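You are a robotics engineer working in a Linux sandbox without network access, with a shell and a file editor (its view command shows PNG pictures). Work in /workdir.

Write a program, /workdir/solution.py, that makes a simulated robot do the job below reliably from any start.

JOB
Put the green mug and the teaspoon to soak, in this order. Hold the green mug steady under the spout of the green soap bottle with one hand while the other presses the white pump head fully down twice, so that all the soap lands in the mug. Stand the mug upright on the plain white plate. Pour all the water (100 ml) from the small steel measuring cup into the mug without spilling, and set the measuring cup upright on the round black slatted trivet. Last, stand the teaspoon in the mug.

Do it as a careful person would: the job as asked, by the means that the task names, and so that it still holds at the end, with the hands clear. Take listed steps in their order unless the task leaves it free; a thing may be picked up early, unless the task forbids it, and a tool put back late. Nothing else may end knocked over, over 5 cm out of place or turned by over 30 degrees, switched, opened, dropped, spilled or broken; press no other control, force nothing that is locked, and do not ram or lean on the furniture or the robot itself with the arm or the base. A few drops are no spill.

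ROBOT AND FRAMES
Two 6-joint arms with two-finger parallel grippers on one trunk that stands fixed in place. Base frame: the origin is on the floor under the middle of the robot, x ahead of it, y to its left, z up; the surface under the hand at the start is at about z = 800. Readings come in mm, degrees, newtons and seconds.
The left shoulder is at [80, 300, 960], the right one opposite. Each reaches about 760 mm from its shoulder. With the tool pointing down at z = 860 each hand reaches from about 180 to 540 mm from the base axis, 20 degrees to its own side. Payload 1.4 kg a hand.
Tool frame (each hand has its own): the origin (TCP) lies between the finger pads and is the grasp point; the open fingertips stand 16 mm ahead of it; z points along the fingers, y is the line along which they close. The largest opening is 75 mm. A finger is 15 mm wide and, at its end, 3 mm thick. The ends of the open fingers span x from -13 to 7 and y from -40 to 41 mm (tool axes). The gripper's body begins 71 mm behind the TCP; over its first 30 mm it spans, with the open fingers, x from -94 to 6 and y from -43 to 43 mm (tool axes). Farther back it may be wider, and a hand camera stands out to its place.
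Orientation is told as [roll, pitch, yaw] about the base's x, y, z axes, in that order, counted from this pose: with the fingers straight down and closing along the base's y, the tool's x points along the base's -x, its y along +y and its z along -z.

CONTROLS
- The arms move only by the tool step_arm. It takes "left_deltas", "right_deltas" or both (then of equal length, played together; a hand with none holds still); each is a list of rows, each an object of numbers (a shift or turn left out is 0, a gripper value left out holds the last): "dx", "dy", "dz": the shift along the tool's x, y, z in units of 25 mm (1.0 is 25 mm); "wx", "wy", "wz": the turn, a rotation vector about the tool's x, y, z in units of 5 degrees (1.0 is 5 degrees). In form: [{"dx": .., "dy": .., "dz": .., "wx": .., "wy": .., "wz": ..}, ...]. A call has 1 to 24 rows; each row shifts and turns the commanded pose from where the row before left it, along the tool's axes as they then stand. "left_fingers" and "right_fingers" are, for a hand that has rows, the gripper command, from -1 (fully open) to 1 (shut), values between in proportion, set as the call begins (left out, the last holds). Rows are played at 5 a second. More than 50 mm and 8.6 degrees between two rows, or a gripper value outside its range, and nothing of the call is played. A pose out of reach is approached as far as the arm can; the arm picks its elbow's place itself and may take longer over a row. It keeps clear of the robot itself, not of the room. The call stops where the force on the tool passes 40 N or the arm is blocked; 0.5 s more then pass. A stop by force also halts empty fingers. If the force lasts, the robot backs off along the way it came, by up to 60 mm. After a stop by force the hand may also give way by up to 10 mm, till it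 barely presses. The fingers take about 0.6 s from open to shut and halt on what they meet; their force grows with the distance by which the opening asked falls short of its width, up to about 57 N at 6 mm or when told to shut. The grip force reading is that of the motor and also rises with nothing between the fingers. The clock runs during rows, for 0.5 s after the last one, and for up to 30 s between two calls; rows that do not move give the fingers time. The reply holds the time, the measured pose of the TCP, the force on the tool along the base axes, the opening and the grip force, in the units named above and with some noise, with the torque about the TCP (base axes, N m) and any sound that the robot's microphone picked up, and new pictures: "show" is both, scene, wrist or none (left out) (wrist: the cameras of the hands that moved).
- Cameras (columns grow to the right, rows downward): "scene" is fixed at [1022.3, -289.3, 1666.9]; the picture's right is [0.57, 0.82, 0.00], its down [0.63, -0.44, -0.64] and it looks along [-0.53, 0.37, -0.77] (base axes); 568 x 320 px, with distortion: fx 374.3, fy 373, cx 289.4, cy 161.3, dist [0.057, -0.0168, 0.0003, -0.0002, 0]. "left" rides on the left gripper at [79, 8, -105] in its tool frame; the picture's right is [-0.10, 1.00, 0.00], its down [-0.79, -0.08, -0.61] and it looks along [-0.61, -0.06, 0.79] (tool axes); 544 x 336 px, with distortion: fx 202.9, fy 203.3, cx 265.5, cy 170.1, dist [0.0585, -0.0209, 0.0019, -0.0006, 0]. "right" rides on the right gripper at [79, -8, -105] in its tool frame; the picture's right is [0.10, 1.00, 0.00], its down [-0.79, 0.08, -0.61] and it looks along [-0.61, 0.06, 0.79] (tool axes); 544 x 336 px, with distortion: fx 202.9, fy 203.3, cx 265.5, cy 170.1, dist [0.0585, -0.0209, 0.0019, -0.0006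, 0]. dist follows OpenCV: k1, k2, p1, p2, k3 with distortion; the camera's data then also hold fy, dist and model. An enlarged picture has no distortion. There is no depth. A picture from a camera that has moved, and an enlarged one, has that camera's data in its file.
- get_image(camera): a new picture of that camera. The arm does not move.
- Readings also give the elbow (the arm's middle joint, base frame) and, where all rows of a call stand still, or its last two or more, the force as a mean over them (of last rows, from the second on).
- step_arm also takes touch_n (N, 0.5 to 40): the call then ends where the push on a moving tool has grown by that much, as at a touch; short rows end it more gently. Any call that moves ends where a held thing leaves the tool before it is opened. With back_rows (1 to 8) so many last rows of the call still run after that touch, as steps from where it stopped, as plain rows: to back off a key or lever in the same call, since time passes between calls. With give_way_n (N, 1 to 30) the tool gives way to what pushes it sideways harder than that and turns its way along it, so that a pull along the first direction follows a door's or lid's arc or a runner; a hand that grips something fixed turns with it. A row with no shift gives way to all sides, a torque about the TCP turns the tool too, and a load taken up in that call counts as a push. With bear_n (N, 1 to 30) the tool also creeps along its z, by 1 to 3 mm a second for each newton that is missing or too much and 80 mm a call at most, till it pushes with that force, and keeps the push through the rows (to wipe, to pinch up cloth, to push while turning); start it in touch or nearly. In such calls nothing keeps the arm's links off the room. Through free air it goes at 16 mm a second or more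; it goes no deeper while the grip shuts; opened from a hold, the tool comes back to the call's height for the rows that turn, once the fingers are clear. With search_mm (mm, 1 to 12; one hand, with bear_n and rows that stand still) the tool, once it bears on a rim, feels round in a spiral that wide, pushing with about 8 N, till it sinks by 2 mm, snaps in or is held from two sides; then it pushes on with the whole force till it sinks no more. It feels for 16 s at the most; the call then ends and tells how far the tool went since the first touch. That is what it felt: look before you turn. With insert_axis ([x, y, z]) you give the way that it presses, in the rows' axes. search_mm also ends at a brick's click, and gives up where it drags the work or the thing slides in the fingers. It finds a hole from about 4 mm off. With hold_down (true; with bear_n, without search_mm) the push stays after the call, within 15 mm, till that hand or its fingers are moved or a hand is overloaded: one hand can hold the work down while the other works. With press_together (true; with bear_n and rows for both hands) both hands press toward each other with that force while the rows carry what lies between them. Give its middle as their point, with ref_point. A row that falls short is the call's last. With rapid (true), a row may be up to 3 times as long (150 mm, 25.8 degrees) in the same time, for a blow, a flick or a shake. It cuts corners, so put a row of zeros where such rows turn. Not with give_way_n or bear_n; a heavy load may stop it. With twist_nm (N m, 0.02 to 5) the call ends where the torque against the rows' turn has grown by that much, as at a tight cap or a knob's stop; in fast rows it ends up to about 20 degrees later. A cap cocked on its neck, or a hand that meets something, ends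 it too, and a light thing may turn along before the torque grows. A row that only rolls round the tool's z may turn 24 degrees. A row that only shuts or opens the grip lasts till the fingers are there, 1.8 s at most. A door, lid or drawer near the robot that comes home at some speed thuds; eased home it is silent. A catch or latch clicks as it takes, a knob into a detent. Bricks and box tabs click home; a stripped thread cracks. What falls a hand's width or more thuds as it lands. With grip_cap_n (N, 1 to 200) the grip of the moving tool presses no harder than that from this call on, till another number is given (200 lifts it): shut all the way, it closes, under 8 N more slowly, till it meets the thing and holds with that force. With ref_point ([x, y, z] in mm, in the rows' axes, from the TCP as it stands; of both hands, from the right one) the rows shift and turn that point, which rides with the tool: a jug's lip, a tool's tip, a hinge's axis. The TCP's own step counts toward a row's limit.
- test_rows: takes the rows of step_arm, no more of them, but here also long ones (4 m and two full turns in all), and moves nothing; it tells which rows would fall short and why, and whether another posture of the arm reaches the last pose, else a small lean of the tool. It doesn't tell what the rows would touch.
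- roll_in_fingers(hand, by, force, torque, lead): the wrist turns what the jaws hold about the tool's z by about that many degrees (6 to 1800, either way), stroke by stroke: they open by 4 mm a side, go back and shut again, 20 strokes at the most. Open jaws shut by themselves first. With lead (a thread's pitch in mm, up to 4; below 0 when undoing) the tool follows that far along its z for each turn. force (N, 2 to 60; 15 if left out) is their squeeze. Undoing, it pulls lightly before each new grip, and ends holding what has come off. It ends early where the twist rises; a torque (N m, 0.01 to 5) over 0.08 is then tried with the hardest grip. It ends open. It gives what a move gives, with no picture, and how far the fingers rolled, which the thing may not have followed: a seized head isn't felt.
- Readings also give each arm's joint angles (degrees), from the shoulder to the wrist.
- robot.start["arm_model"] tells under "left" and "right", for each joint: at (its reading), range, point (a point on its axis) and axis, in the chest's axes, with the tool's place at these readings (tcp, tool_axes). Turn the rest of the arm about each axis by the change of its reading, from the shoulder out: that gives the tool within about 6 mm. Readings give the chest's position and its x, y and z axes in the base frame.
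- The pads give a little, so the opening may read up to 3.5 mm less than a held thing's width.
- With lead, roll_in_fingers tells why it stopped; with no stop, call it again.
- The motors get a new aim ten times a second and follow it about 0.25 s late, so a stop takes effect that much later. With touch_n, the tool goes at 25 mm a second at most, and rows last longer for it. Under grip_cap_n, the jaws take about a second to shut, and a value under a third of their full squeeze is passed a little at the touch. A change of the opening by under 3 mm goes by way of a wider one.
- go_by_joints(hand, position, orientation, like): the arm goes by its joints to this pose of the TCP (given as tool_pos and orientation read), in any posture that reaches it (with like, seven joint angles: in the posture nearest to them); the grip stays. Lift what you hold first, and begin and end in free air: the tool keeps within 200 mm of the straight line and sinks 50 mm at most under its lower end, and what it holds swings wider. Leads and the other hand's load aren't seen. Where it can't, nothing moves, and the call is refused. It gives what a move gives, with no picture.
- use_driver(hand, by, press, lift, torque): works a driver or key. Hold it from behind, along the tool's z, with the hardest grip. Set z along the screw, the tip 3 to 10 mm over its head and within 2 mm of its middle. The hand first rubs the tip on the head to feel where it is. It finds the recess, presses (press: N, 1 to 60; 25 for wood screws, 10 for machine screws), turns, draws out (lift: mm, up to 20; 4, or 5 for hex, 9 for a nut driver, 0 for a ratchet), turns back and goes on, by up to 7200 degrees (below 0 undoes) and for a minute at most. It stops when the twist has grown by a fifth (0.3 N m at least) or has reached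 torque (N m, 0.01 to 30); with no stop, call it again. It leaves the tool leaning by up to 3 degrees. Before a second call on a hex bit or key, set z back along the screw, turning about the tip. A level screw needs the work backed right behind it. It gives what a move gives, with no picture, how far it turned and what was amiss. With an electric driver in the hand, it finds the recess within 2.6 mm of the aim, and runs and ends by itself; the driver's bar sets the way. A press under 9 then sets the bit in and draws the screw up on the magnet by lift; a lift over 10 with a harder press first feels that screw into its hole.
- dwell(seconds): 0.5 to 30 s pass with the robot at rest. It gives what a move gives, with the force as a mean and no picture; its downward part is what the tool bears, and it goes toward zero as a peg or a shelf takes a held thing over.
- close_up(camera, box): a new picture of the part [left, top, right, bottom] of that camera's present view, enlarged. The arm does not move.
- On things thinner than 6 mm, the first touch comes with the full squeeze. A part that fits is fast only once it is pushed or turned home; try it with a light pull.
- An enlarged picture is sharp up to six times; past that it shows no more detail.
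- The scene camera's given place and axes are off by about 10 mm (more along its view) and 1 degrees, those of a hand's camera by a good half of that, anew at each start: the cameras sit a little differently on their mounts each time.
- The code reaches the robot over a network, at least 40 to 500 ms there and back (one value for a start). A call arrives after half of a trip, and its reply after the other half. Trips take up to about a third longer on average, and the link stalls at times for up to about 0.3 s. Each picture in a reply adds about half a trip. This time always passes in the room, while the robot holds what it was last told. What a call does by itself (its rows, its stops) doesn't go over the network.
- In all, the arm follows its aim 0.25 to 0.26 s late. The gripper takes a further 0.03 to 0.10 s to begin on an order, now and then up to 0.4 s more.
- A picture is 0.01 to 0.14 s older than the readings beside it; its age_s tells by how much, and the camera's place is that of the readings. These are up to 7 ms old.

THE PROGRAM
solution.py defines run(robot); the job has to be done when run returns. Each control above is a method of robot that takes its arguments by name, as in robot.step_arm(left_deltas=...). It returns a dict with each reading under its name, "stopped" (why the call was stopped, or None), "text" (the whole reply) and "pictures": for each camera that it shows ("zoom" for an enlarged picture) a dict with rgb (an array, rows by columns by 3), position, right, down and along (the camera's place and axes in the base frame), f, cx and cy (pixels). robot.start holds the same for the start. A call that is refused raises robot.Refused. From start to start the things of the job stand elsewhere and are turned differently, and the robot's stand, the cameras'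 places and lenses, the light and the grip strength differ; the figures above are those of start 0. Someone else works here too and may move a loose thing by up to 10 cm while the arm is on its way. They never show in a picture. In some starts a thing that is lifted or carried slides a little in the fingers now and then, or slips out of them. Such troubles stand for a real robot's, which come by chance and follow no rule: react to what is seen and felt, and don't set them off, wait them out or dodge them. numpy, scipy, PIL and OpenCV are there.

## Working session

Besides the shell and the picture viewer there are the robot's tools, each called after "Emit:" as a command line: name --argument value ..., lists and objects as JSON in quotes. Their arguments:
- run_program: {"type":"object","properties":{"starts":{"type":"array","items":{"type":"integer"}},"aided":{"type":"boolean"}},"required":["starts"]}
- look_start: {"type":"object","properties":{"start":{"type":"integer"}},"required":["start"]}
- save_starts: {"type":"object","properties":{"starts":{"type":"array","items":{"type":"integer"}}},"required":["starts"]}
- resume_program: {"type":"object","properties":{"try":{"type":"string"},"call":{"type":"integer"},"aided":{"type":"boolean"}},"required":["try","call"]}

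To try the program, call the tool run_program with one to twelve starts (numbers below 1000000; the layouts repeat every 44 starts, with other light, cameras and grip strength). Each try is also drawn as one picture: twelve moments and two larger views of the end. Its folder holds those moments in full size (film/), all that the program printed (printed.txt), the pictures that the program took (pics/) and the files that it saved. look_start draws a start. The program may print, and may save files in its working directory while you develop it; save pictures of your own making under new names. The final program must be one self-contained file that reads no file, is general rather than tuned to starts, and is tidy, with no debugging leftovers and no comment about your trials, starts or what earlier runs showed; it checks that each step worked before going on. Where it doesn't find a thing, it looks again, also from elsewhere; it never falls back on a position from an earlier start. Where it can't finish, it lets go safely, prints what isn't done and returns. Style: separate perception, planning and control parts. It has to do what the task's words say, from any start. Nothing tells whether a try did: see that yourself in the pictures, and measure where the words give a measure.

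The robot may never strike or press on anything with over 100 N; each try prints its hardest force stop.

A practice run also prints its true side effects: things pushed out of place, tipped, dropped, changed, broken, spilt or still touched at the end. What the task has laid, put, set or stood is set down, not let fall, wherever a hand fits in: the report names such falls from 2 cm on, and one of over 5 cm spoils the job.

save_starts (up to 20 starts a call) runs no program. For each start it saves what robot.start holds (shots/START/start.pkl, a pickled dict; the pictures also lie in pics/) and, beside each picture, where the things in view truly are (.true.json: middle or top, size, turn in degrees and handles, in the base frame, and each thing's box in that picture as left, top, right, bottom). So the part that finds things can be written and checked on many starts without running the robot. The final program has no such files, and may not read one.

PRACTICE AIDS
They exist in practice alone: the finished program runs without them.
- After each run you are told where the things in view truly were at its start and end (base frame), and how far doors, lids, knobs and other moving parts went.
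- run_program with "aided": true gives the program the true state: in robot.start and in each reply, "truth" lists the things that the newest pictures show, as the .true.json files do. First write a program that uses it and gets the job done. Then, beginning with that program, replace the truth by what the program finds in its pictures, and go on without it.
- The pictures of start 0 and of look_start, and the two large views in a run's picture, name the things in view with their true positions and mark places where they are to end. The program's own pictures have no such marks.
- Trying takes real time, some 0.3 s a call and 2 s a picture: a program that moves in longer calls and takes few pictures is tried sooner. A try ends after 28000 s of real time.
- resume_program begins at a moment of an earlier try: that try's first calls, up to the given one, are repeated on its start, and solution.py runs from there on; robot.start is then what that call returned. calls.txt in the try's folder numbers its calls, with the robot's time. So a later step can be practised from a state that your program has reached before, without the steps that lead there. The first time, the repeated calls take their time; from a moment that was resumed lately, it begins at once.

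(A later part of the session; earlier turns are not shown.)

Emit:
run_program --starts '[49,51,52,54,58,59,60,61,62,63,64,65]' --aided true

```text
start 49: the program ran to its end; ended at 554 s after 358 calls; force stops 0; side effects: teaspoon is still touched; picture: runs/031_start49/film.png
truly, at the start (base frame, mm): mug middle [468.0, -238.0, 847.0], turned -114.0 degrees; soap pump middle [569.0, -300.0, 965.0], slid to -0.0 (shut 0.0, open 13.0); side plate middle [383.0, -484.0, 810.0], turned -137.0 degrees; measuring cup middle [386.0, -48.0, 826.0], turned -103.0 degrees; trivet middle [775.0, -182.0, 809.0], turned 176.0 degrees; teaspoon middle [583.0, -67.0, 807.0], turned -81.0 degrees; soap bottle middle [580.0, -300.0, 866.0], turned 0.0 degrees; small tray middle [767.0, -474.0, 810.0], turned 90.0 degrees; plastic cup middle [773.0, -524.0, 841.0], turned 65.0 degrees
truly, at the end (base frame, mm): mug middle [399.0, -478.0, 854.0], turned 16.0 degrees; soap pump middle [569.0, -300.0, 965.0], slid to -0.0 (shut 0.0, open 13.0); side plate middle [383.0, -484.0, 810.0], turned -137.0 degrees; measuring cup middle [735.0, -184.0, 844.0], turned 179.0 degrees; trivet middle [775.0, -182.0, 809.0], turned 176.0 degrees; teaspoon middle [578.0, -65.0, 854.0], turned -94.0 degrees; measuring jug middle [780.0, 50.0, 872.0], turned 50.0 degrees; soap bottle middle [580.0, -300.0, 866.0], turned 0.0 degrees
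truly, parts that move: soap pump slides from 0 (shut) to 13 (open) mm: -0 at the start, -0 to 3.8 on the way, -0 at the end; thermometer button slides from 0 (shut) to 2 (open) mm: -0 at the start, -0 to -0 on the way, -0 at the end
teaspoon in the mug: there is no place for the spoon
teaspoon in the mug: there is no place for the spoon
teaspoon in the mug: there is no place for the spoon
teaspoon in the mug: there is no place for the spoon
teaspoon in the mug: there is no place for the spoon
teaspoon in the mug: there is no place for the spoon
teaspoon in the mug: there is no place for the spoon
teaspoon in the mug: there is no place for the spoon
teaspoon in the mug: there is no place for the spoon
Giving up: there is no place for the spoon
clearing the right hand: there is no place for the spoon
Not done: teaspoon in the mug

start 51: the program ran to its end; ended at 541 s after 303 calls; force stops 0; side effects: teaspoon is still touched; picture: runs/031_start51/film.png
truly, at the start (base frame, mm): mug middle [475.0, 58.0, 847.0], turned -54.0 degrees; soap pump middle [619.0, 50.0, 965.0], slid to -0.0 (shut 0.0, open 13.0); side plate middle [540.0, -150.0, 810.0], turned 90.0 degrees; measuring cup middle [434.0, 233.0, 826.0], turned -33.0 degrees; trivet middle [770.0, 180.0, 809.0], turned 90.0 degrees; teaspoon middle [624.0, 196.0, 807.0], turned 94.0 degrees; kitchen roll middle [420.0, -400.0, 915.0], turned 90.0 degrees; frying pan middle [786.0, -366.0, 840.0], turned 109.0 degrees; plastic cup middle [823.0, -174.0, 841.0], turned 65.0 degrees; soap bottle middle [630.0, 50.0, 866.0], turned 0.0 degrees; small tray middle [817.0, -124.0, 810.0], turned 90.0 degrees; skimmer middle [450.0, -700.0, 809.0], turned 90.0 degrees; tongs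 middle [585.0, -705.0, 815.0], turned 90.0 degrees; measuring jug middle [830.0, 400.0, 872.0], turned 50.0 degrees
truly, at the end (base frame, mm): mug middle [558.0, -149.0, 854.0], turned 0.0 degrees; soap pump middle [619.0, 50.0, 965.0], slid to -0.0 (shut 0.0, open 13.0); side plate middle [540.0, -150.0, 810.0], turned 90.0 degrees; measuring cup middle [719.0, 214.0, 844.0], turned 135.0 degrees; trivet middle [770.0, 180.0, 809.0], turned 90.0 degrees; teaspoon middle [618.0, 194.0, 853.0], turned 106.0 degrees; soap bottle middle [630.0, 50.0, 866.0], turned 0.0 degrees; kitchen roll middle [420.0, -400.0, 915.0], turned 90.0 degrees; measuring jug middle [830.0, 400.0, 872.0], turned 50.0 degrees; small tray middle [817.0, -124.0, 810.0], turned 90.0 degrees; plastic cup middle [823.0, -174.0, 841.0], turned 65.0 degrees
truly, parts that move: soap pump slides from 0 (shut) to 13 (open) mm: -0 at the start, -0 to 3 on the way, -0 at the end; thermometer button slides from 0 (shut) to 2 (open) mm: -0 at the start, -0 to -0 on the way, -0 at the end
teaspoon in the mug: there is no place for the spoon
teaspoon in the mug: there is no place for the spoon
teaspoon in the mug: there is no place for the spoon
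teaspoon in the mug: there is no place for the spoon
teaspoon in the mug: there is no place for the spoon
teaspoon in the mug: there is no place for the spoon
teaspoon in the mug: there is no place for the spoon
teaspoon in the mug: there is no place for the spoon
teaspoon in the mug: there is no place for the spoon
Giving up: there is no place for the spoon
clearing the left hand: there is no place for the spoon
Not done: teaspoon in the mug

start 52: the program ran to its end; ended at 690 s after 360 calls; force stops 0; side effects: none; picture: runs/031_start52/film.png
truly, at the start (base frame, mm): mug middle [396.0, -123.0, 847.0], turned 124.0 degrees; soap pump middle [569.0, -200.0, 965.0], slid to -0.0 (shut 0.0, open 13.0); side plate middle [381.0, -439.0, 810.0], turned 112.0 degrees; measuring cup middle [422.0, 133.0, 826.0], turned -164.0 degrees; trivet middle [765.0, -101.0, 809.0], turned -175.0 degrees; teaspoon middle [574.0, 128.0, 807.0], turned -78.0 degrees; soap bottle middle [580.0, -200.0, 866.0], turned 0.0 degrees; kitchen roll middle [370.0, -650.0, 915.0], turned 90.0 degrees; small tray middle [767.0, -374.0, 810.0], turned 90.0 degrees; plastic cup middle [773.0, -424.0, 841.0], turned 65.0 degrees; measuring jug middle [780.0, 150.0, 872.0], turned 50.0 degrees
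truly, at the end (base frame, mm): mug middle [377.0, -421.0, 854.0], turned 105.0 degrees; soap pump middle [569.0, -200.0, 965.0], slid to -0.0 (shut 0.0, open 13.0); side plate middle [381.0, -439.0, 810.0], turned 112.0 degrees; measuring cup middle [709.0, -91.0, 844.0], turned 179.0 degrees; trivet middle [765.0, -101.0, 809.0], turned -175.0 degrees; teaspoon middle [394.0, -456.0, 876.0], turned 134.0 degrees; kitchen roll middle [370.0, -650.0, 915.0], turned 90.0 degrees
truly, parts that move: soap pump slides from 0 (shut) to 13 (open) mm: -0 at the start, -0 to 2.1 on the way, -0 at the end
soap in the mug: the mug has been moved
All done.

start 54: the program ran to its end; ended at 206 s after 103 calls; force stops 0; side effects: none; picture: runs/031_start54/film.png
truly, at the start (base frame, mm): mug middle [433.0, -21.0, 847.0], turned 18.0 degrees; soap pump middle [569.0, 0.0, 965.0], slid to -0.0 (shut 0.0, open 13.0); side plate middle [417.0, -253.0, 810.0], turned -100.0 degrees; measuring cup middle [454.0, 211.0, 826.0], turned -21.0 degrees; trivet middle [763.0, 102.0, 809.0], turned 174.0 degrees; teaspoon middle [591.0, 394.0, 807.0], turned 104.0 degrees; kitchen roll middle [370.0, -450.0, 915.0], turned 90.0 degrees; soap bottle middle [580.0, 0.0, 866.0], turned 0.0 degrees; plastic cup middle [773.0, -224.0, 841.0], turned 65.0 degrees; measuring jug middle [780.0, 350.0, 872.0], turned 50.0 degrees; small tray middle [767.0, -174.0, 810.0], turned 90.0 degrees; frying pan middle [736.0, -416.0, 840.0], turned 109.0 degrees
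truly, at the end (base frame, mm): mug middle [433.0, -21.0, 847.0], turned 18.0 degrees; soap pump middle [569.0, 0.0, 965.0], slid to -0.0 (shut 0.0, open 13.0); side plate middle [417.0, -253.0, 810.0], turned -100.0 degrees; measuring cup middle [454.0, 211.0, 826.0], turned -21.0 degrees; trivet middle [763.0, 102.0, 809.0], turned 174.0 degrees; teaspoon middle [591.0, 394.0, 807.0], turned 104.0 degrees; kitchen roll middle [370.0, -450.0, 915.0], turned 90.0 degrees
truly, parts that move: soap pump slides from 0 (shut) to 13 (open) mm: -0 at the start, -0 to -0 on the way, -0 at the end; thermometer button slides from 0 (shut) to 2 (open) mm: -0 at the start, -0 to -0 on the way, -0 at the end
Giving up: the spoon was not found
Not done: soap in the mug, mug on the plate, water in the mug, measuring cup on the trivet, teaspoon in the mug

start 58: the program ran to its end; ended at 484 s after 297 calls; force stops 0; side effects: none; picture: runs/031_start58/film.png
truly, at the start (base frame, mm): mug middle [317.0, -185.0, 847.0], turned -102.0 degrees; soap pump middle [469.0, -200.0, 965.0], slid to -0.0 (shut 0.0, open 13.0); side plate middle [337.0, -420.0, 810.0], turned -87.0 degrees; measuring cup middle [394.0, 1.0, 826.0], turned -123.0 degrees; trivet middle [718.0, -98.0, 809.0], turned 2.0 degrees; teaspoon middle [497.0, 198.0, 807.0], turned -104.0 degrees; soap bottle middle [480.0, -200.0, 866.0], turned 0.0 degrees; small tray middle [667.0, -374.0, 810.0], turned 90.0 degrees; plastic cup middle [673.0, -424.0, 841.0], turned 65.0 degrees; measuring jug middle [680.0, 150.0, 872.0], turned 50.0 degrees; kitchen roll middle [270.0, -650.0, 915.0], turned 90.0 degrees; probe thermometer middle [830.0, -390.0, 813.0], turned 86.0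 degrees
truly, at the end (base frame, mm): mug middle [333.0, -405.0, 854.0], turned 106.0 degrees; soap pump middle [469.0, -200.0, 965.0], slid to -0.0 (shut 0.0, open 13.0); side plate middle [337.0, -420.0, 810.0], turned -87.0 degrees; measuring cup middle [678.0, -100.0, 844.0], turned 180.0 degrees; trivet middle [718.0, -98.0, 809.0], turned 1.0 degrees; teaspoon middle [320.0, -435.0, 878.0], turned 28.0 degrees; kitchen roll middle [270.0, -650.0, 915.0], turned 90.0 degrees; soap bottle middle [480.0, -200.0, 866.0], turned 0.0 degrees
truly, parts that move: soap pump slides from 0 (shut) to 13 (open) mm: -0 at the start, -0 to 2.6 on the way, -0 at the end; thermometer button slides from 0 (shut) to 2 (open) mm: -0 at the start, -0 to -0 on the way, -0 at the end
All done.

start 59: the program ran to its end; ended at 601 s after 354 calls; force stops 0; side effects: none; picture: runs/031_start59/film.png
truly, at the start (base frame, mm): mug middle [415.0, 86.0, 847.0], turned -53.0 degrees; soap pump middle [569.0, 0.0, 965.0], slid to -0.0 (shut 0.0, open 13.0); side plate middle [394.0, -227.0, 810.0], turned 6.0 degrees; measuring cup middle [391.0, 251.0, 826.0], turned 155.0 degrees; trivet middle [730.0, 87.0, 809.0], turned 2.0 degrees; teaspoon middle [610.0, 325.0, 807.0], turned -101.0 degrees; kitchen roll middle [370.0, -450.0, 915.0], turned 90.0 degrees; soap bottle middle [580.0, 0.0, 866.0], turned 0.0 degrees; plastic cup middle [773.0, -224.0, 841.0], turned 65.0 degrees; measuring jug middle [780.0, 350.0, 872.0], turned 50.0 degrees; small tray middle [767.0, -174.0, 810.0], turned 90.0 degrees; frying pan middle [736.0, -416.0, 840.0], turned 109.0 degrees
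truly, at the end (base frame, mm): mug middle [388.0, -246.0, 854.0], turned -103.0 degrees; soap pump middle [569.0, 0.0, 965.0], slid to -0.0 (shut 0.0, open 13.0); side plate middle [394.0, -227.0, 810.0], turned 6.0 degrees; measuring cup middle [693.0, 105.0, 844.0], turned 150.0 degrees; trivet middle [730.0, 87.0, 809.0], turned 2.0 degrees; teaspoon middle [405.0, -244.0, 876.0], turned 139.0 degrees; kitchen roll middle [370.0, -450.0, 915.0], turned 90.0 degrees
truly, parts that move: soap pump slides from 0 (shut) to 13 (open) mm: -0 at the start, -0 to 3.1 on the way, -0 at the end
teaspoon in the mug: the spoon needs another way
teaspoon in the mug: the spoon has been moved
All done.

start 60: the program ran to its end; ended at 676 s after 343 calls; force stops 0; side effects: none; picture: runs/031_start60/film.png
truly, at the start (base frame, mm): mug middle [376.0, -184.0, 847.0], turned 5.0 degrees; soap pump middle [519.0, -250.0, 965.0], slid to -0.0 (shut 0.0, open 13.0); side plate middle [350.0, -442.0, 810.0], turned 30.0 degrees; measuring cup middle [429.0, 11.0, 826.0], turned -84.0 degrees; trivet middle [752.0, -148.0, 809.0], turned 5.0 degrees; teaspoon middle [604.0, -104.0, 807.0], turned 71.0 degrees; soap bottle middle [530.0, -250.0, 866.0], turned 0.0 degrees; small tray middle [717.0, -424.0, 810.0], turned 90.0 degrees; plastic cup middle [723.0, -474.0, 841.0], turned 65.0 degrees; measuring jug middle [730.0, 100.0, 872.0], turned 50.0 degrees; kitchen roll middle [320.0, -700.0, 915.0], turned 90.0 degrees
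truly, at the end (base frame, mm): mug middle [369.0, -438.0, 854.0], turned 15.0 degrees; soap pump middle [519.0, -251.0, 965.0], slid to -0.0 (shut 0.0, open 13.0); side plate middle [350.0, -442.0, 810.0], turned 30.0 degrees; measuring cup middle [714.0, -147.0, 844.0], turned -180.0 degrees; trivet middle [752.0, -148.0, 809.0], turned 5.0 degrees; teaspoon middle [632.0, -99.0, 807.0], turned 81.0 degrees; kitchen roll middle [320.0, -700.0, 915.0], turned 90.0 degrees; soap bottle middle [530.0, -251.0, 866.0], turned 0.0 degrees
truly, parts that move: soap pump slides from 0 (shut) to 13 (open) mm: -0 at the start, -0 to 2.1 on the way, -0 at the end; thermometer button slides from 0 (shut) to 2 (open) mm: -0 at the start, -0 to -0 on the way, -0 at the end
teaspoon in the mug: the fingers missed the spoon
teaspoon in the mug: the spoon has been moved
teaspoon in the mug: the fingers missed the spoon
teaspoon in the mug: no hand gets at the spoon
teaspoon in the mug: no hand gets at the spoon
teaspoon in the mug: no hand gets at the spoon
teaspoon in the mug: no hand gets at the spoon
teaspoon in the mug: no hand gets at the spoon
teaspoon in the mug: no hand gets at the spoon
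Giving up: no hand gets at the spoon
Not done: teaspoon in the mug

start 61: the program ran to its end; ended at 601 s after 374 calls; force stops 0; side effects: none; picture: runs/031_start61/film.png
truly, at the start (base frame, mm): mug middle [433.0, 49.0, 847.0], turned -28.0 degrees; soap pump middle [619.0, 50.0, 965.0], slid to -0.0 (shut 0.0, open 13.0); side plate middle [540.0, -150.0, 810.0], turned 90.0 degrees; measuring cup middle [507.0, 282.0, 826.0], turned -162.0 degrees; trivet middle [770.0, 180.0, 809.0], turned 90.0 degrees; teaspoon middle [665.0, 368.0, 807.0], turned 110.0 degrees; kitchen roll middle [420.0, -400.0, 915.0], turned 90.0 degrees; frying pan middle [786.0, -366.0, 840.0], turned 109.0 degrees; soap bottle middle [630.0, 50.0, 866.0], turned 0.0 degrees; plastic cup middle [823.0, -174.0, 841.0], turned 65.0 degrees; small tray middle [817.0, -124.0, 810.0], turned 90.0 degrees; measuring jug middle [830.0, 400.0, 872.0], turned 50.0 degrees
truly, at the end (base frame, mm): mug middle [543.0, -168.0, 854.0], turned -87.0 degrees; soap pump middle [619.0, 50.0, 965.0], slid to -0.0 (shut 0.0, open 13.0); side plate middle [540.0, -150.0, 810.0], turned 90.0 degrees; measuring cup middle [729.0, 179.0, 844.0], turned -179.0 degrees; trivet middle [770.0, 180.0, 809.0], turned 90.0 degrees; teaspoon middle [555.0, -169.0, 877.0], turned 125.0 degrees; kitchen roll middle [420.0, -400.0, 915.0], turned 90.0 degrees
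truly, parts that move: soap pump slides from 0 (shut) to 13 (open) mm: -0 at the start, -0 to 3.1 on the way, -0 at the end
All done.

start 62: the program ran to its end; ended at 572 s after 358 calls; force stops 0; side effects: none; picture: runs/031_start62/film.png
truly, at the start (base frame, mm): mug middle [346.0, -161.0, 847.0], turned 174.0 degrees; soap pump middle [569.0, -200.0, 965.0], slid to -0.0 (shut 0.0, open 13.0); side plate middle [419.0, -405.0, 810.0], turned -24.0 degrees; measuring cup middle [389.0, -37.0, 826.0], turned -180.0 degrees; trivet middle [745.0, -97.0, 809.0], turned 2.0 degrees; teaspoon middle [556.0, 173.0, 807.0], turned -112.0 degrees; soap bottle middle [580.0, -200.0, 866.0], turned 0.0 degrees; kitchen roll middle [370.0, -650.0, 915.0], turned 90.0 degrees; small tray middle [767.0, -374.0, 810.0], turned 90.0 degrees; plastic cup middle [773.0, -424.0, 841.0], turned 65.0 degrees; measuring jug middle [780.0, 150.0, 872.0], turned 50.0 degrees
truly, at the end (base frame, mm): mug middle [414.0, -387.0, 854.0], turned 105.0 degrees; soap pump middle [569.0, -200.0, 965.0], slid to -0.0 (shut 0.0, open 13.0); side plate middle [419.0, -405.0, 810.0], turned -24.0 degrees; measuring cup middle [691.0, -84.0, 844.0], turned -180.0 degrees; trivet middle [745.0, -97.0, 809.0], turned 2.0 degrees; teaspoon middle [436.0, -426.0, 881.0], turned 141.0 degrees; kitchen roll middle [370.0, -650.0, 915.0], turned 90.0 degrees
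truly, parts that move: soap pump slides from 0 (shut) to 13 (open) mm: -0 at the start, -0 to 2.4 on the way, -0 at the end
All done.

start 63: the program ran to its end; ended at 182 s after 95 calls; force stops 0; side effects: dish soap was pushed out of place; stored mug is still touched; picture: runs/031_start63/film.png
truly, at the start (base frame, mm): mug middle [442.0, 68.0, 847.0], turned 90.0 degrees; soap pump middle [519.0, 50.0, 965.0], slid to -0.0 (shut 0.0, open 13.0); side plate middle [353.0, -168.0, 810.0], turned 152.0 degrees; measuring cup middle [342.0, 229.0, 826.0], turned -61.0 degrees; trivet middle [746.0, 191.0, 809.0], turned -179.0 degrees; teaspoon middle [535.0, 185.0, 807.0], turned 80.0 degrees; kitchen roll middle [320.0, -400.0, 915.0], turned 90.0 degrees; soap bottle middle [530.0, 50.0, 866.0], turned 0.0 degrees; frying pan middle [686.0, -366.0, 840.0], turned 109.0 degrees; measuring jug middle [730.0, 400.0, 872.0], turned 50.0 degrees; plastic cup middle [723.0, -174.0, 841.0], turned 65.0 degrees; small tray middle [717.0, -124.0, 810.0], turned 90.0 degrees; skimmer middle [350.0, -700.0, 809.0], turned 90.0 degrees; tongs middle [485.0, -705.0, 815.0], turned 90.0 degrees
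truly, at the end (base frame, mm): mug middle [246.0, 18.0, 867.0], turned 96.0 degrees; soap pump middle [340.0, -40.0, 965.0], slid to -0.0 (shut 0.0, open 13.0); side plate middle [357.0, -180.0, 810.0], turned 144.0 degrees; measuring cup middle [342.0, 229.0, 826.0], turned -61.0 degrees; trivet middle [746.0, 191.0, 809.0], turned -179.0 degrees; teaspoon middle [535.0, 185.0, 807.0], turned 80.0 degrees; soap bottle middle [351.0, -41.0, 866.0], turned -9.0 degrees; kitchen roll middle [320.0, -400.0, 915.0], turned 90.0 degrees; skimmer middle [350.0, -700.0, 809.0], turned 90.0 degrees
truly, parts that move: soap pump slides from 0 (shut) to 13 (open) mm: -0 at the start, -0 to -0 on the way, -0 at the end
soap in the mug: the bottle is gone from its place
soap in the mug: the mug needs another way
soap in the mug: there is no place for the mug
soap in the mug: there is no place for the mug
soap in the mug: there is no place for the mug
soap in the mug: there is no place for the mug
soap in the mug: there is no place for the mug
soap in the mug: there is no place for the mug
soap in the mug: there is no place for the mug
Giving up: there is no place for the mug
clearing the left hand: there is no place for the mug
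Not done: soap in the mug, mug on the plate, water in the mug, measuring cup on the trivet, teaspoon in the mug

start 64: the program ran to its end; ended at 473 s after 342 calls; force stops 0; side effects: none; picture: runs/031_start64/film.png
truly, at the start (base frame, mm): mug middle [355.0, -233.0, 847.0], turned 66.0 degrees; soap pump middle [519.0, -250.0, 965.0], slid to -0.0 (shut 0.0, open 13.0); side plate middle [381.0, -422.0, 810.0], turned -87.0 degrees; measuring cup middle [356.0, 10.0, 826.0], turned 110.0 degrees; trivet middle [744.0, -148.0, 809.0], turned -95.0 degrees; teaspoon middle [529.0, 26.0, 807.0], turned 40.0 degrees; soap bottle middle [530.0, -250.0, 866.0], turned 0.0 degrees; small tray middle [717.0, -424.0, 810.0], turned 90.0 degrees; plastic cup middle [723.0, -474.0, 841.0], turned 65.0 degrees; measuring jug middle [730.0, 100.0, 872.0], turned 50.0 degrees; kitchen roll middle [320.0, -700.0, 915.0], turned 90.0 degrees
truly, at the end (base frame, mm): mug middle [393.0, -412.0, 854.0], turned 45.0 degrees; soap pump middle [519.0, -250.0, 965.0], slid to -0.0 (shut 0.0, open 13.0); side plate middle [381.0, -422.0, 810.0], turned -87.0 degrees; measuring cup middle [704.0, -146.0, 844.0], turned -179.0 degrees; trivet middle [744.0, -148.0, 809.0], turned -95.0 degrees; teaspoon middle [379.0, -445.0, 876.0], turned 82.0 degrees; kitchen roll middle [320.0, -700.0, 915.0], turned 90.0 degrees; soap bottle middle [530.0, -250.0, 866.0], turned 0.0 degrees
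truly, parts that move: soap pump slides from 0 (shut) to 13 (open) mm: -0 at the start, -0 to 3.5 on the way, -0 at the end; thermometer button slides from 0 (shut) to 2 (open) mm: -0 at the start, -0 to -0 on the way, -0 at the end
All done.

start 65: the program ran to its end; ended at 449 s after 317 calls; force stops 0; side effects: none; picture: runs/031_start65/film.png
truly, at the start (base frame, mm): mug middle [420.0, 62.0, 847.0], turned 97.0 degrees; soap pump middle [569.0, -50.0, 965.0], slid to -0.0 (shut 0.0, open 13.0); side plate middle [417.0, -276.0, 810.0], turned -165.0 degrees; measuring cup middle [426.0, 239.0, 826.0], turned 103.0 degrees; trivet middle [751.0, 61.0, 809.0], turned 178.0 degrees; teaspoon middle [629.0, 291.0, 807.0], turned 102.0 degrees; kitchen roll middle [370.0, -500.0, 915.0], turned 90.0 degrees; soap bottle middle [580.0, -50.0, 866.0], turned 0.0 degrees; plastic cup middle [773.0, -274.0, 841.0], turned 65.0 degrees; measuring jug middle [780.0, 300.0, 872.0], turned 50.0 degrees; small tray middle [767.0, -224.0, 810.0], turned 90.0 degrees; frying pan middle [736.0, -466.0, 840.0], turned 109.0 degrees
truly, at the end (base frame, mm): mug middle [405.0, -266.0, 854.0], turned 135.0 degrees; soap pump middle [569.0, -50.0, 965.0], slid to -0.0 (shut 0.0, open 13.0); side plate middle [417.0, -276.0, 810.0], turned -165.0 degrees; measuring cup middle [693.0, 79.0, 844.0], turned 166.0 degrees; trivet middle [751.0, 61.0, 809.0], turned 178.0 degrees; teaspoon middle [410.0, -298.0, 877.0], turned 87.0 degrees; kitchen roll middle [370.0, -500.0, 915.0], turned 90.0 degrees
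truly, parts that move: soap pump slides from 0 (shut) to 13 (open) mm: -0 at the start, -0 to 2.7 on the way, -0 at the end; thermometer button slides from 0 (shut) to 2 (open) mm: -0 at the start, -0 to -0 on the way, -0 at the end
teaspoon in the mug: the spoon has been moved
teaspoon in the mug: the spoon needs another way
All done.
```

```bash
cd /workdir && ls && wc -l src/*.py && ls runs | tail -15
```

```text
build.py
exp
pics
runs
shots
solution.py
src
start0
tools
view
   210 src/a_geometry.py
    87 src/a_models.py
   690 src/b_perception.py
   550 src/c_planning.py
   196 src/d_control.py
   502 src/e_job.py
  2235 total
030_start55
030_start56
030_start57
031_start49
031_start51
031_start52
031_start54
031_start58
031_start59
031_start60
031_start61
031_start62
031_start63
031_start64
031_start65
```

```bash
cd /workdir && cat src/e_job.py
```

```text
from d_control import *  # dev-only

# ======================================================================================
# THE JOB
# ======================================================================================

NEEDED = ("bottle", "trivet", "mug", "plate", "cup", "spoon")
EMPTY_WEIGHT, WATER_WEIGHT = {"mug": 3.15, "cup": 0.8, "spoon": 0.2}, 1.0
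CENTRE_OF_MASS = {"mug": (4.0, 0.0, 45.0), "cup": (12.0, 0.0, 25.0), "spoon": (30.0, 0.0, 8.0)}


class Scout:
    """Moves the hands' cameras about to find the things and to keep track of them."""

    def __init__(self, robot, arms):
        self.robot, self.belief = robot, Belief(robot.start)
        self.sight = Sight(robot, self.belief)
        self.planner = Planner(self.belief, self.sight.table)
        self.mover = Mover(arms, self.planner)
        self.sure, self.last_place = set(), {}
        self.first_views = [View(side, [robot.start["pictures"][side]]) for side in SIDES]
        for view in self.first_views:
            self.sight.see_fingers(view)

    def leave_start(self):
        """Get both hands clear of the tall things that may stand right beside them."""
        for view in [self.sight.overview()] + self.first_views:
            self.sight.track_all(view)
            self.sight.find_missing(view, ("bottle", "mug", "roll", "trivet"))
        for side in SIDES:
            self.mover.arms[side].fingers(NARROW)
            self.mover.rise(side, CLEAR_HEIGHT)
        self.mover.floor = TABLE_Z + 235.0
        for side in SIDES:
            self.mover.park(side)

    def observe(self, view, names=Sight.ORDER):
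        """Take in a view. What a hand's camera has seen is sure; what is gone from its place is not."""
        verdicts = self.sight.track_all(view, names)
        for name, verdict in verdicts.items():
            if verdict is False or name in self.sight.turn_votes:
                self.sure.discard(name)
            elif verdict and view.camera != "scene":
                self.sure.add(name)
        return verdicts

    def survey(self):
        """Find the things and map the table, from the scene camera and from above with each hand."""
        sight, mover = self.sight, self.mover
        overview = sight.overview()
        sight.find_missing(overview, Sight.ORDER[:-1])
        sight.map_table(overview)
        sight.find_missing(overview, ("spoon",))
        mover.floor = TABLE_Z + 235.0
        for side in SIDES:
            for joints in SURVEY[side]:
                if mover.go(side, joints):
                    view = sight.hand_view(side)
                    self.observe(view)
                    sight.find_missing(view, NEEDED + ("roll",))
            mover.park(side)
        mover.floor = TABLE_Z
        sight.map_table(overview)

    def look_at(self, point, earlier):
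        """A view of a point from a free hand, from a new direction if possible."""
        options = [(cost, side, joints) for side in SIDES if self.mover.held(side) is None
                   for cost, joints in viewpoints(self.planner.space(side, other_arm=False), self.belief, point, earlier)]
        for _, side, joints in sorted(options, key=lambda option: option[0]):
            if self.mover.held(other_side(side)) is None:
                self.mover.park(other_side(side))
            if self.mover.go(side, joints):
                earlier.append(self.belief.camera(side)[:3, 3])
                return self.sight.hand_view(side)
        return None

    def places_to_search(self, name):
        spots = self.sight.table.spots()
        guess = self.last_place.get(name, np.array([520.0, 0.0, TABLE_Z]))
        return [np.r_[spots[i], TABLE_Z] for i in peaks(spots, -length(spots - guess[:2]), 170.0, 8)]

    def lose(self, name, decoy=False):
        """Forget where a thing was; with decoy, something else was taken for it."""
        self.last_place[name] = self.belief.pose(name)[:3, 3]
        if decoy:
            self.sight.decoys[name].append(self.last_place[name])
        self.belief.forget(name)
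        self.sight.turn_votes.pop(name, None)
        self.sure.discard(name)

    def locate(self, name):
        """Make sure of where a thing stands and how it is turned, looking from elsewhere if need be."""
        belief, earlier, searched = self.belief, [], 0
        for _ in range(16):
            if name in self.sure or name in belief.holder:
                return
            if searched == 8:
                self.sight.decoys[name].clear()
            if name not in belief.anchor and searched % 4 == 0:
                for side in SIDES:
                    if self.mover.held(side) is None:
                        self.mover.park(side)
                self.sight.find_missing(self.sight.overview(), (name,))
            if name in belief.anchor:
                point = belief.pose(name)[:3, 3]
            else:
                places = self.places_to_search(name)
                point, searched = places[searched % len(places)], searched + 1
            view = self.look_at(point, earlier)
            if view is not None:
                self.sight.find_missing(view, (name,))
                if self.observe(view).get(name) is False:
                    self.lose(name, decoy=True)
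        raise GiveUp(f"the {name} was not found")

    def spoon_stands(self):
        """Look for the spoon in the mug, from afar and then from near by."""
        mouth, earlier = carry(self.belief.pose("mug"), MUG_HEIGHT * UP), []
        for attempt in range(3):
            view = self.look_at(mouth, earlier) if attempt else self.sight.scene_view(mouth, 130.0)
            if view is not None and self.observe(view).get("mug") and self.sight.spoon_stands(view):
                return True
        return False

    def check(self, side, names):
        """Look at things with a hand's camera and with the scene camera; complain if one is not where it was.

        Returns the verdicts of the hand's camera.
        """
        belief = self.belief
        before = {name: belief.pose(name) for name in names if name not in belief.holder}
        near = self.observe(self.sight.hand_view(side))
        afar = self.observe(self.sight.scene_view(np.mean([belief.pose(name)[:3, 3] for name in names], 0) + 40.0 * UP, 170.0))
        for name, pose in before.items():
            if not near[name] and (afar[name] is False or near[name] is False and not afar[name]):
                self.lose(name)
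                raise Trouble(f"the {name} is gone from its place")
            change = untwist(inverse(pose) @ belief.pose(name))
            if length(change[:2]) > 15.0 or name in self.sight.turn_votes or abs(change[5]) > 12.0 and len(MARKS[name][1]):
                raise Trouble(f"the {name} has been moved")
        return {name: near[name] for name in names}


@dataclass
class Step:
    """One step of the job: what it is, the thing in hand, what else it needs, its station and its action."""
    text: str
    thing: str
    needs: str
    station: callable
    action: callable


class Job:
    PATIENCE = 8

    def __init__(self, scout):
        self.scout, self.belief, self.sight = scout, scout.belief, scout.sight
        self.planner, self.mover, self.arms = scout.planner, scout.mover, scout.mover.arms
        self.side, self.grasp, self.finished = None, None, []
        self.strokes, self.weight = 0, dict(EMPTY_WEIGHT, cup=EMPTY_WEIGHT["cup"] + WATER_WEIGHT)
        self.steps = [
            Step("soap in the mug", "mug", "bottle", lambda: SoapStation(self.planner), self.pump_soap),
            Step("mug on the plate", "mug", "plate", lambda: seat_station(self.belief, "mug", "plate"), self.set_down),
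            Step("water in the mug", "cup", "mug", lambda: PourStation(self.belief), self.pour),
            Step("measuring cup on the trivet", "cup", "trivet", lambda: seat_station(self.belief, "cup", "trivet"), self.set_down),
            Step("teaspoon in the mug", "spoon", "mug", lambda: spoon_station(self.belief), self.stand_spoon),
        ]

    # ---- The order of things ----

    def run(self):
        troubles = 0
        while self.steps:
            try:
                if troubles:
                    self.recover()
                self.do_step()
                self.review()
                troubles = 0
            except Trouble as trouble:
                print(f"{self.steps[0].text}: {trouble}")
                self.planner.letdowns[self.side, self.grasp] += 0.5
                troubles += 1
                if troubles > self.PATIENCE:
                    raise GiveUp(str(trouble)) from trouble

    def do_step(self):
        """Do the next step, taking its thing up, or laying it down to take it in a better way, as needed."""
        step, name = self.steps[0], self.steps[0].thing
        ahead = [later for later in self.steps if later.thing == name]
        for side in SIDES:
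            if self.mover.held(side) not in (None, name):
                self.put_away(side)
        for _ in range(8):
            for needed in [name] + [later.needs for later in ahead]:
                self.scout.locate(needed)
            stations = [later.station() for later in ahead]
            if name not in self.belief.holder:
                self.take(name, stations)
                continue
            side = self.belief.holder[name]
            station, costs = self.planner.next_station(name, stations, side, self.present_grasp(name))
            way = self.bring(side, station, costs, (step.needs,) if station is stations[0] else ())
            if way is None:
                self.put_away(side)
                self.planner.letdowns[side, self.grasp] += 3.0
                raise Trouble(f"the {name} cannot be brought to its place")
            if station is stations[0]:
                step.action(side, step.station, way)
                self.finished.append(self.steps.pop(0))
                return
            self.set_down(side, lambda: station, way)
        raise Trouble(f"no hold on the {name} serves")

    def seated(self, name, support):
        offset = (self.belief.pose(name) - self.belief.pose(support))[:2, 3]
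        return length(offset) < SOLIDS[support].drums[0][0] - 45.0

    def review(self):
        """Take a step up again if its thing no longer stands on its support."""
        if not self.steps:
            self.scout.observe(self.sight.overview())
        for step in [step for step in self.finished if step.needs in PROFILES]:
            if {step.thing, step.needs} <= self.belief.anchor.keys() and not self.seated(step.thing, step.needs):
                self.finished.remove(step)
                self.steps.insert(0, step)
                raise Trouble(f"the {step.thing} has left the {step.needs}")

    def recover(self):
        """Find out what the hands still hold and get the empty ones clear."""
        for side, arm in self.arms.items():
            name = self.mover.held(side)
            if name is not None and not self.has_grip(side):
                self.scout.lose(name)
                arm.load = 0.0
            if self.mover.held(side) is None:
                if arm.opening < NARROW - 2.0:
                    arm.fingers(NARROW)
                self.mover.rise(side, min(self.belief.tool(side)[2, 3] + HOVER, 1020.0))
        self.review()

    def wind_up(self):
        """Set down whatever is still held and clear the hands."""
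        for side in SIDES:
            name = self.mover.held(side)
            try:
                if name is not None and self.has_grip(side):
                    self.put_away(side)
                self.mover.park(side)
            except Trouble as trouble:
                print(f"clearing the {side} hand: {trouble}")

    # ---- Taking, bringing and setting down ----

    def hold(self, name):
        return inverse(self.belief.local(name))

    def present_grasp(self, name):
        return replace(self.grasp, hold=self.hold(name))

    def has_grip(self, side):
        return self.grasp.widths[0] <= self.arms[side].opening <= self.grasp.widths[1]

    def check_grip(self, side):
        if not self.has_grip(side):
            raise Trouble(f"the {self.mover.held(side)} is no longer in the fingers")

    def reach_over(self, name, stations):
        """Bring an open hand over a thing. Returns the hand, the grasp and the tool's pose for it in the thing's frame."""
        for side, grasp, tool in self.planner.picks(name, stations)[:8]:
            relative = inverse(self.belief.pose(name)) @ tool
            self.mover.park(other_side(side))
            if abs(self.arms[side].opening - grasp.opening) > 3.0:
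                self.arms[side].fingers(grasp.opening)
            if self.mover.go_to(side, raised(tool, HOVER), lambda: self.scout.check(side, (name,))):
                return side, grasp, relative
        self.scout.sure.discard(name)
        raise Trouble(f"no hand gets at the {name}")

    def take(self, name, stations):
        belief, mover = self.belief, self.mover
        side, self.grasp, relative = self.reach_over(name, stations)
        self.side, arm, lowest = side, self.arms[side], 9.0 if name == "spoon" else 0.0
        if self.scout.check(side, (name,))[name] is False:
            self.scout.lose(name, decoy=True)
            raise Trouble(f"this is not the {name}")
        for height in (HOVER - 8.0, lowest):
            mover.aim(side, raised(belief.pose(name) @ relative, height))
            self.scout.check(side, (name,))
        mover.aim(side, raised(belief.pose(name) @ relative, lowest))
        if name == "spoon":
            arm.load_point = FINGERTIP
            mover.glide(side, belief.pose(name) @ relative, 0.2, load=-1.8)
        arm.fingers(0.0)
        if not self.has_grip(side):
            arm.fingers(self.grasp.opening)
            mover.glide(side, raised(mover.goal(side), HOVER), load=0.0)
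            self.scout.sure.discard(name)
            raise Trouble(f"the fingers missed the {name}")
        off = untwist(inverse(relative) @ inverse(belief.pose(name)) @ belief.tool(side))
        hold = self.grasp.hold @ twist(off * [1, 0, 1, 0, 1, 0] * (name != "spoon"))
        belief.hold(name, side, inverse(hold), [3.0, 2.0, 3.0, 3.0, 3.0, 4.0])
        self.lift(side, name)

    def lift(self, side, name):
        mover, start = self.mover, self.mover.goal(side)
        if name != "spoon":
            self.arms[side].load_point = carry(self.belief.local(name), CENTRE_OF_MASS[name])
        mover.glide(side, raised(start, 4.0), 0.2, load=self.weight[name])
        mover.glide(side, raised(start, HOVER), 0.3)
        self.check_grip(side)
        if name == "spoon":
            views = [self.sight.hand_view(side), self.sight.scene_view(self.belief.pose(name)[:3, 3], 150.0)]
            self.sight.choose_hold(views, name, spoon_holds(self.grasp, self.arms[side].opening), [4.0, 1.5, 4.0, 6.0, 7.0, 6.0])
        self.scout.check(side, (name,))

    def bring(self, side, station, costs, watched=()):
        """Carry the held thing to the start of one of a station's ways, and tell which, if any."""
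        self.mover.park(other_side(side))
        watch = (lambda: self.scout.check(side, watched)) if watched else None
        for way in np.argsort(costs)[:6]:
            if np.isfinite(costs[way]) and self.mover.go_to(side, station.paths[way, 0] @ self.hold(station.name), watch):
                self.check_grip(side)
                return way
        return None

    def confirm(self, side, station, way, names):
        """Look at the held thing, which is named first, and at others; make sure that the way still works."""
        self.scout.check(side, names)
        if not self.planner.works(station().only(way), side, self.present_grasp(names[0])):
            raise Trouble(f"the {names[0]} needs another way")

    def put_away(self, side):
        """Lay the held thing on bare table."""
        name = self.mover.held(side)
        space = self.planner.space(side, other_arm=False)
        spare = spare_station(self.belief, space, name)
        way = self.bring(side, spare, spare.rate(space, self.present_grasp(name)))
        if way is None:
            raise Trouble(f"there is no place for the {name}")
        self.set_down(side, lambda: spare, way)

    def set_down(self, side, station, way):
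        belief, mover, arm = self.belief, self.mover, self.arms[side]
        name, supports = station().name, station().meets
        self.confirm(side, station, way, (name,) + supports)
        mover.aim(side, raised(station().paths[way, -1], 30.0) @ self.hold(name))
        self.scout.check(side, (name,) + supports)
        seat = station().paths[way, -1]
        mover.aim(side, raised(seat, 8.0) @ self.hold(name), 0.3)
        mover.glide(side, raised(seat, -3.0) @ self.hold(name), 0.1, load=-1.0)
        self.check_grip(side)
        belief.define(name, lambda x: stood_up(belief.pose(name, x), seat), [2.5, 2.5, 1.5, 0.5, 0.5, 3.0])
        mover.glide(side, mover.goal(side), load=0.0)
        arm.fingers(self.grasp.opening)
        mover.glide(side, raised(mover.goal(side), HOVER + 3.0))
        self.scout.sure.discard(name)
        self.scout.check(side, (name,) + supports)
        for support in supports:
            if not self.seated(name, support):
                raise Trouble(f"the {name} is not on the {support}")

    # ---- Soap ----

    def hold_under_nozzle(self, side, way, end=-1):
        self.mover.aim(side, soap_paths(self.belief)[0][way, end] @ self.hold("mug"), 0.3)

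    def pump_soap(self, side, station, way):
        presser = other_side(side)
        self.confirm(side, station, way, ("mug", "bottle"))
        self.hold_under_nozzle(side, way)
        self.scout.check(side, ("mug", "bottle"))
        presses = self.reach_pump(presser, station())
        press = next(presses)
        while self.strokes < 2:
            for height in (20.0, 9.0):
                self.scout.check(presser, ("mug", "bottle"))
                self.mover.aim(presser, raised(press_paths(self.belief)[0][press, 1], height), 0.3)
            self.catch_the_stream(side, way)
            path = press_paths(self.belief)[0][press]
            if self.arms[presser].can_stroke(self.mover.space(presser).joints(path[-1])):
                self.press_pump(presser, path)
            else:
                press = next(presses)
        self.sight.rest(3.0)
        self.mover.park(presser)
        self.hold_under_nozzle(side, way, 0)

    def reach_pump(self, side, station):
        """Bring shut fingers over the pump head, in one way after another that leaves room for the other arm."""
        holder, presses = other_side(side), station.presses[side]
        beside = holder_beads(self.planner.space(holder), self.arms[holder].goal, self.present_grasp("mug"))
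        costs = np.array([press.cost_beside(*beside) for press in presses])
        self.arms[side].fingers(0.0, 20.0)
        for i in np.argsort(costs)[:min(np.isfinite(costs).sum(), 6)]:
            if self.mover.go_to(side, press_paths(self.belief)[0][presses[i].way, 0]):
                yield presses[i].way
        raise Trouble("the free hand does not get at the pump")

    def catch_the_stream(self, side, way):
        """Make sure that the nozzle is well inside the mouth of the mug."""
        for _ in range(3):
            self.scout.check(side, ("mug", "bottle"))
            self.check_grip(side)
            mouths = carry(np.array([self.belief.pose("mug"), soap_paths(self.belief)[0][way, -1]]), MUG_HEIGHT * UP)
            if length((mouths[0] - mouths[1])[:2]) < 5.0:
                return
            self.hold_under_nozzle(side, way)
        raise Trouble("the mug does not stay under the nozzle")

    def on_pump(self, side, touch):
        """Whether the head bears the fingertips, whose command lies below it."""
        off = carry(self.belief.tool(side), FINGERTIP) - carry(touch, FINGERTIP)
        return abs(off[2]) < 10.0 and length(off[:2]) < 13.0

    def press_pump(self, side, path):
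        arm, (above, touch, _) = self.arms[side], path
        arm.load_point = FINGERTIP
        self.mover.glide(side, raised(touch, -1.0), 0.1)
        self.mover.glide(side, raised(touch, -2.0), 0.2, load=-17.0 / arm.softness())
        borne = self.on_pump(side, touch)
        if borne:
            self.strokes += 1
            arm.stroke(self.mover.space(side).joints(raised(self.belief.tool(side), -PUMP_STROKE)))
            if not self.on_pump(side, touch):
                print("the fingers left the pump head during a stroke")
        self.mover.glide(side, touch, 0.3, load=0.0)
        self.mover.glide(side, above, 0.3)
        if not borne:
            raise Trouble("the fingers missed the pump head")

    # ---- Water ----

    def pour(self, side, station, way):
        belief, mover = self.belief, self.mover

        def tipping(first, last):
            return pouring(belief.pose("mug"), np.linspace(first, last, 20), *PourStation.WAYS[way]) @ self.hold("cup")

        self.confirm(side, station, way, ("cup", "mug"))
        mover.aim(side, raised(tipping(0.0, 0.0)[0], 10.0))
        self.scout.check(side, ("cup", "mug"))
        mover.sweep(side, tipping(0.0, 22.0))
        self.arms[side].settle()
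        self.scout.check(side, ("cup", "mug"))
        mover.aim(side, tipping(22.0, 22.0)[0])
        self.check_grip(side)
        mover.sweep(side, tipping(22.0, PourStation.LAST_ANGLE), 1.0, EMPTY_WEIGHT["cup"])
        self.sight.rest(2.0)
        self.scout.observe(self.sight.hand_view(side), ("cup",))
        emptied = lean_of(belief.pose("cup")) > 92.0
        self.sight.rest(2.0)
        mover.sweep(side, np.concatenate([tipping(PourStation.LAST_ANGLE, 0.0), raised(tipping(0.0, 0.0)[:1], 20.0)]), 0.8)
        if not emptied:
            raise Trouble("the cup did not tip far enough")
        self.weight.update(cup=EMPTY_WEIGHT["cup"], mug=EMPTY_WEIGHT["mug"] + WATER_WEIGHT)

    # ---- Spoon ----

    def lower_spoon(self, side, station, way):
        self.confirm(side, station, way, ("spoon", "mug"))
        self.mover.aim(side, raised(station().paths[way, 0], -8.0) @ self.hold("spoon"))
        self.confirm(side, station, way, ("spoon", "mug"))
        above, mouth, inside = station().paths[way] @ self.hold("spoon")
        self.mover.aim(side, raised(above, -10.0))
        self.mover.aim(side, mouth, 0.3)
        self.mover.glide(side, inside, 0.2)

    def stand_spoon(self, side, station, way):
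        mover, above = self.mover, self.mover.goal(side)
        try:
            self.lower_spoon(side, station, way)
        except Trouble:
            if self.has_grip(side):
                mover.glide(side, above)
                raise
        self.arms[side].fingers(self.grasp.opening)
        self.scout.lose("spoon")
        mover.back_off(side)
        mover.park(side)
        if not self.scout.spoon_stands():
            raise Trouble("the spoon is not seen in the mug")


def run(robot):
    arms = {side: Arm(robot, side) for side in SIDES}
    scout = Scout(robot, arms)
    job = Job(scout)
    try:
        scout.leave_start()
        scout = Scout(robot, arms)
        scout.sight.rest(0.5)
        job = Job(scout)
        scout.survey()
        for name in NEEDED:
            scout.locate(name)
        job.run()
    except (Trouble, GiveUp, robot.Refused) as reason:
        print(f"Giving up: {reason}")
    job.wind_up()
    print("Not done: " + ", ".join(step.text for step in job.steps) if job.steps else "All done.")
```

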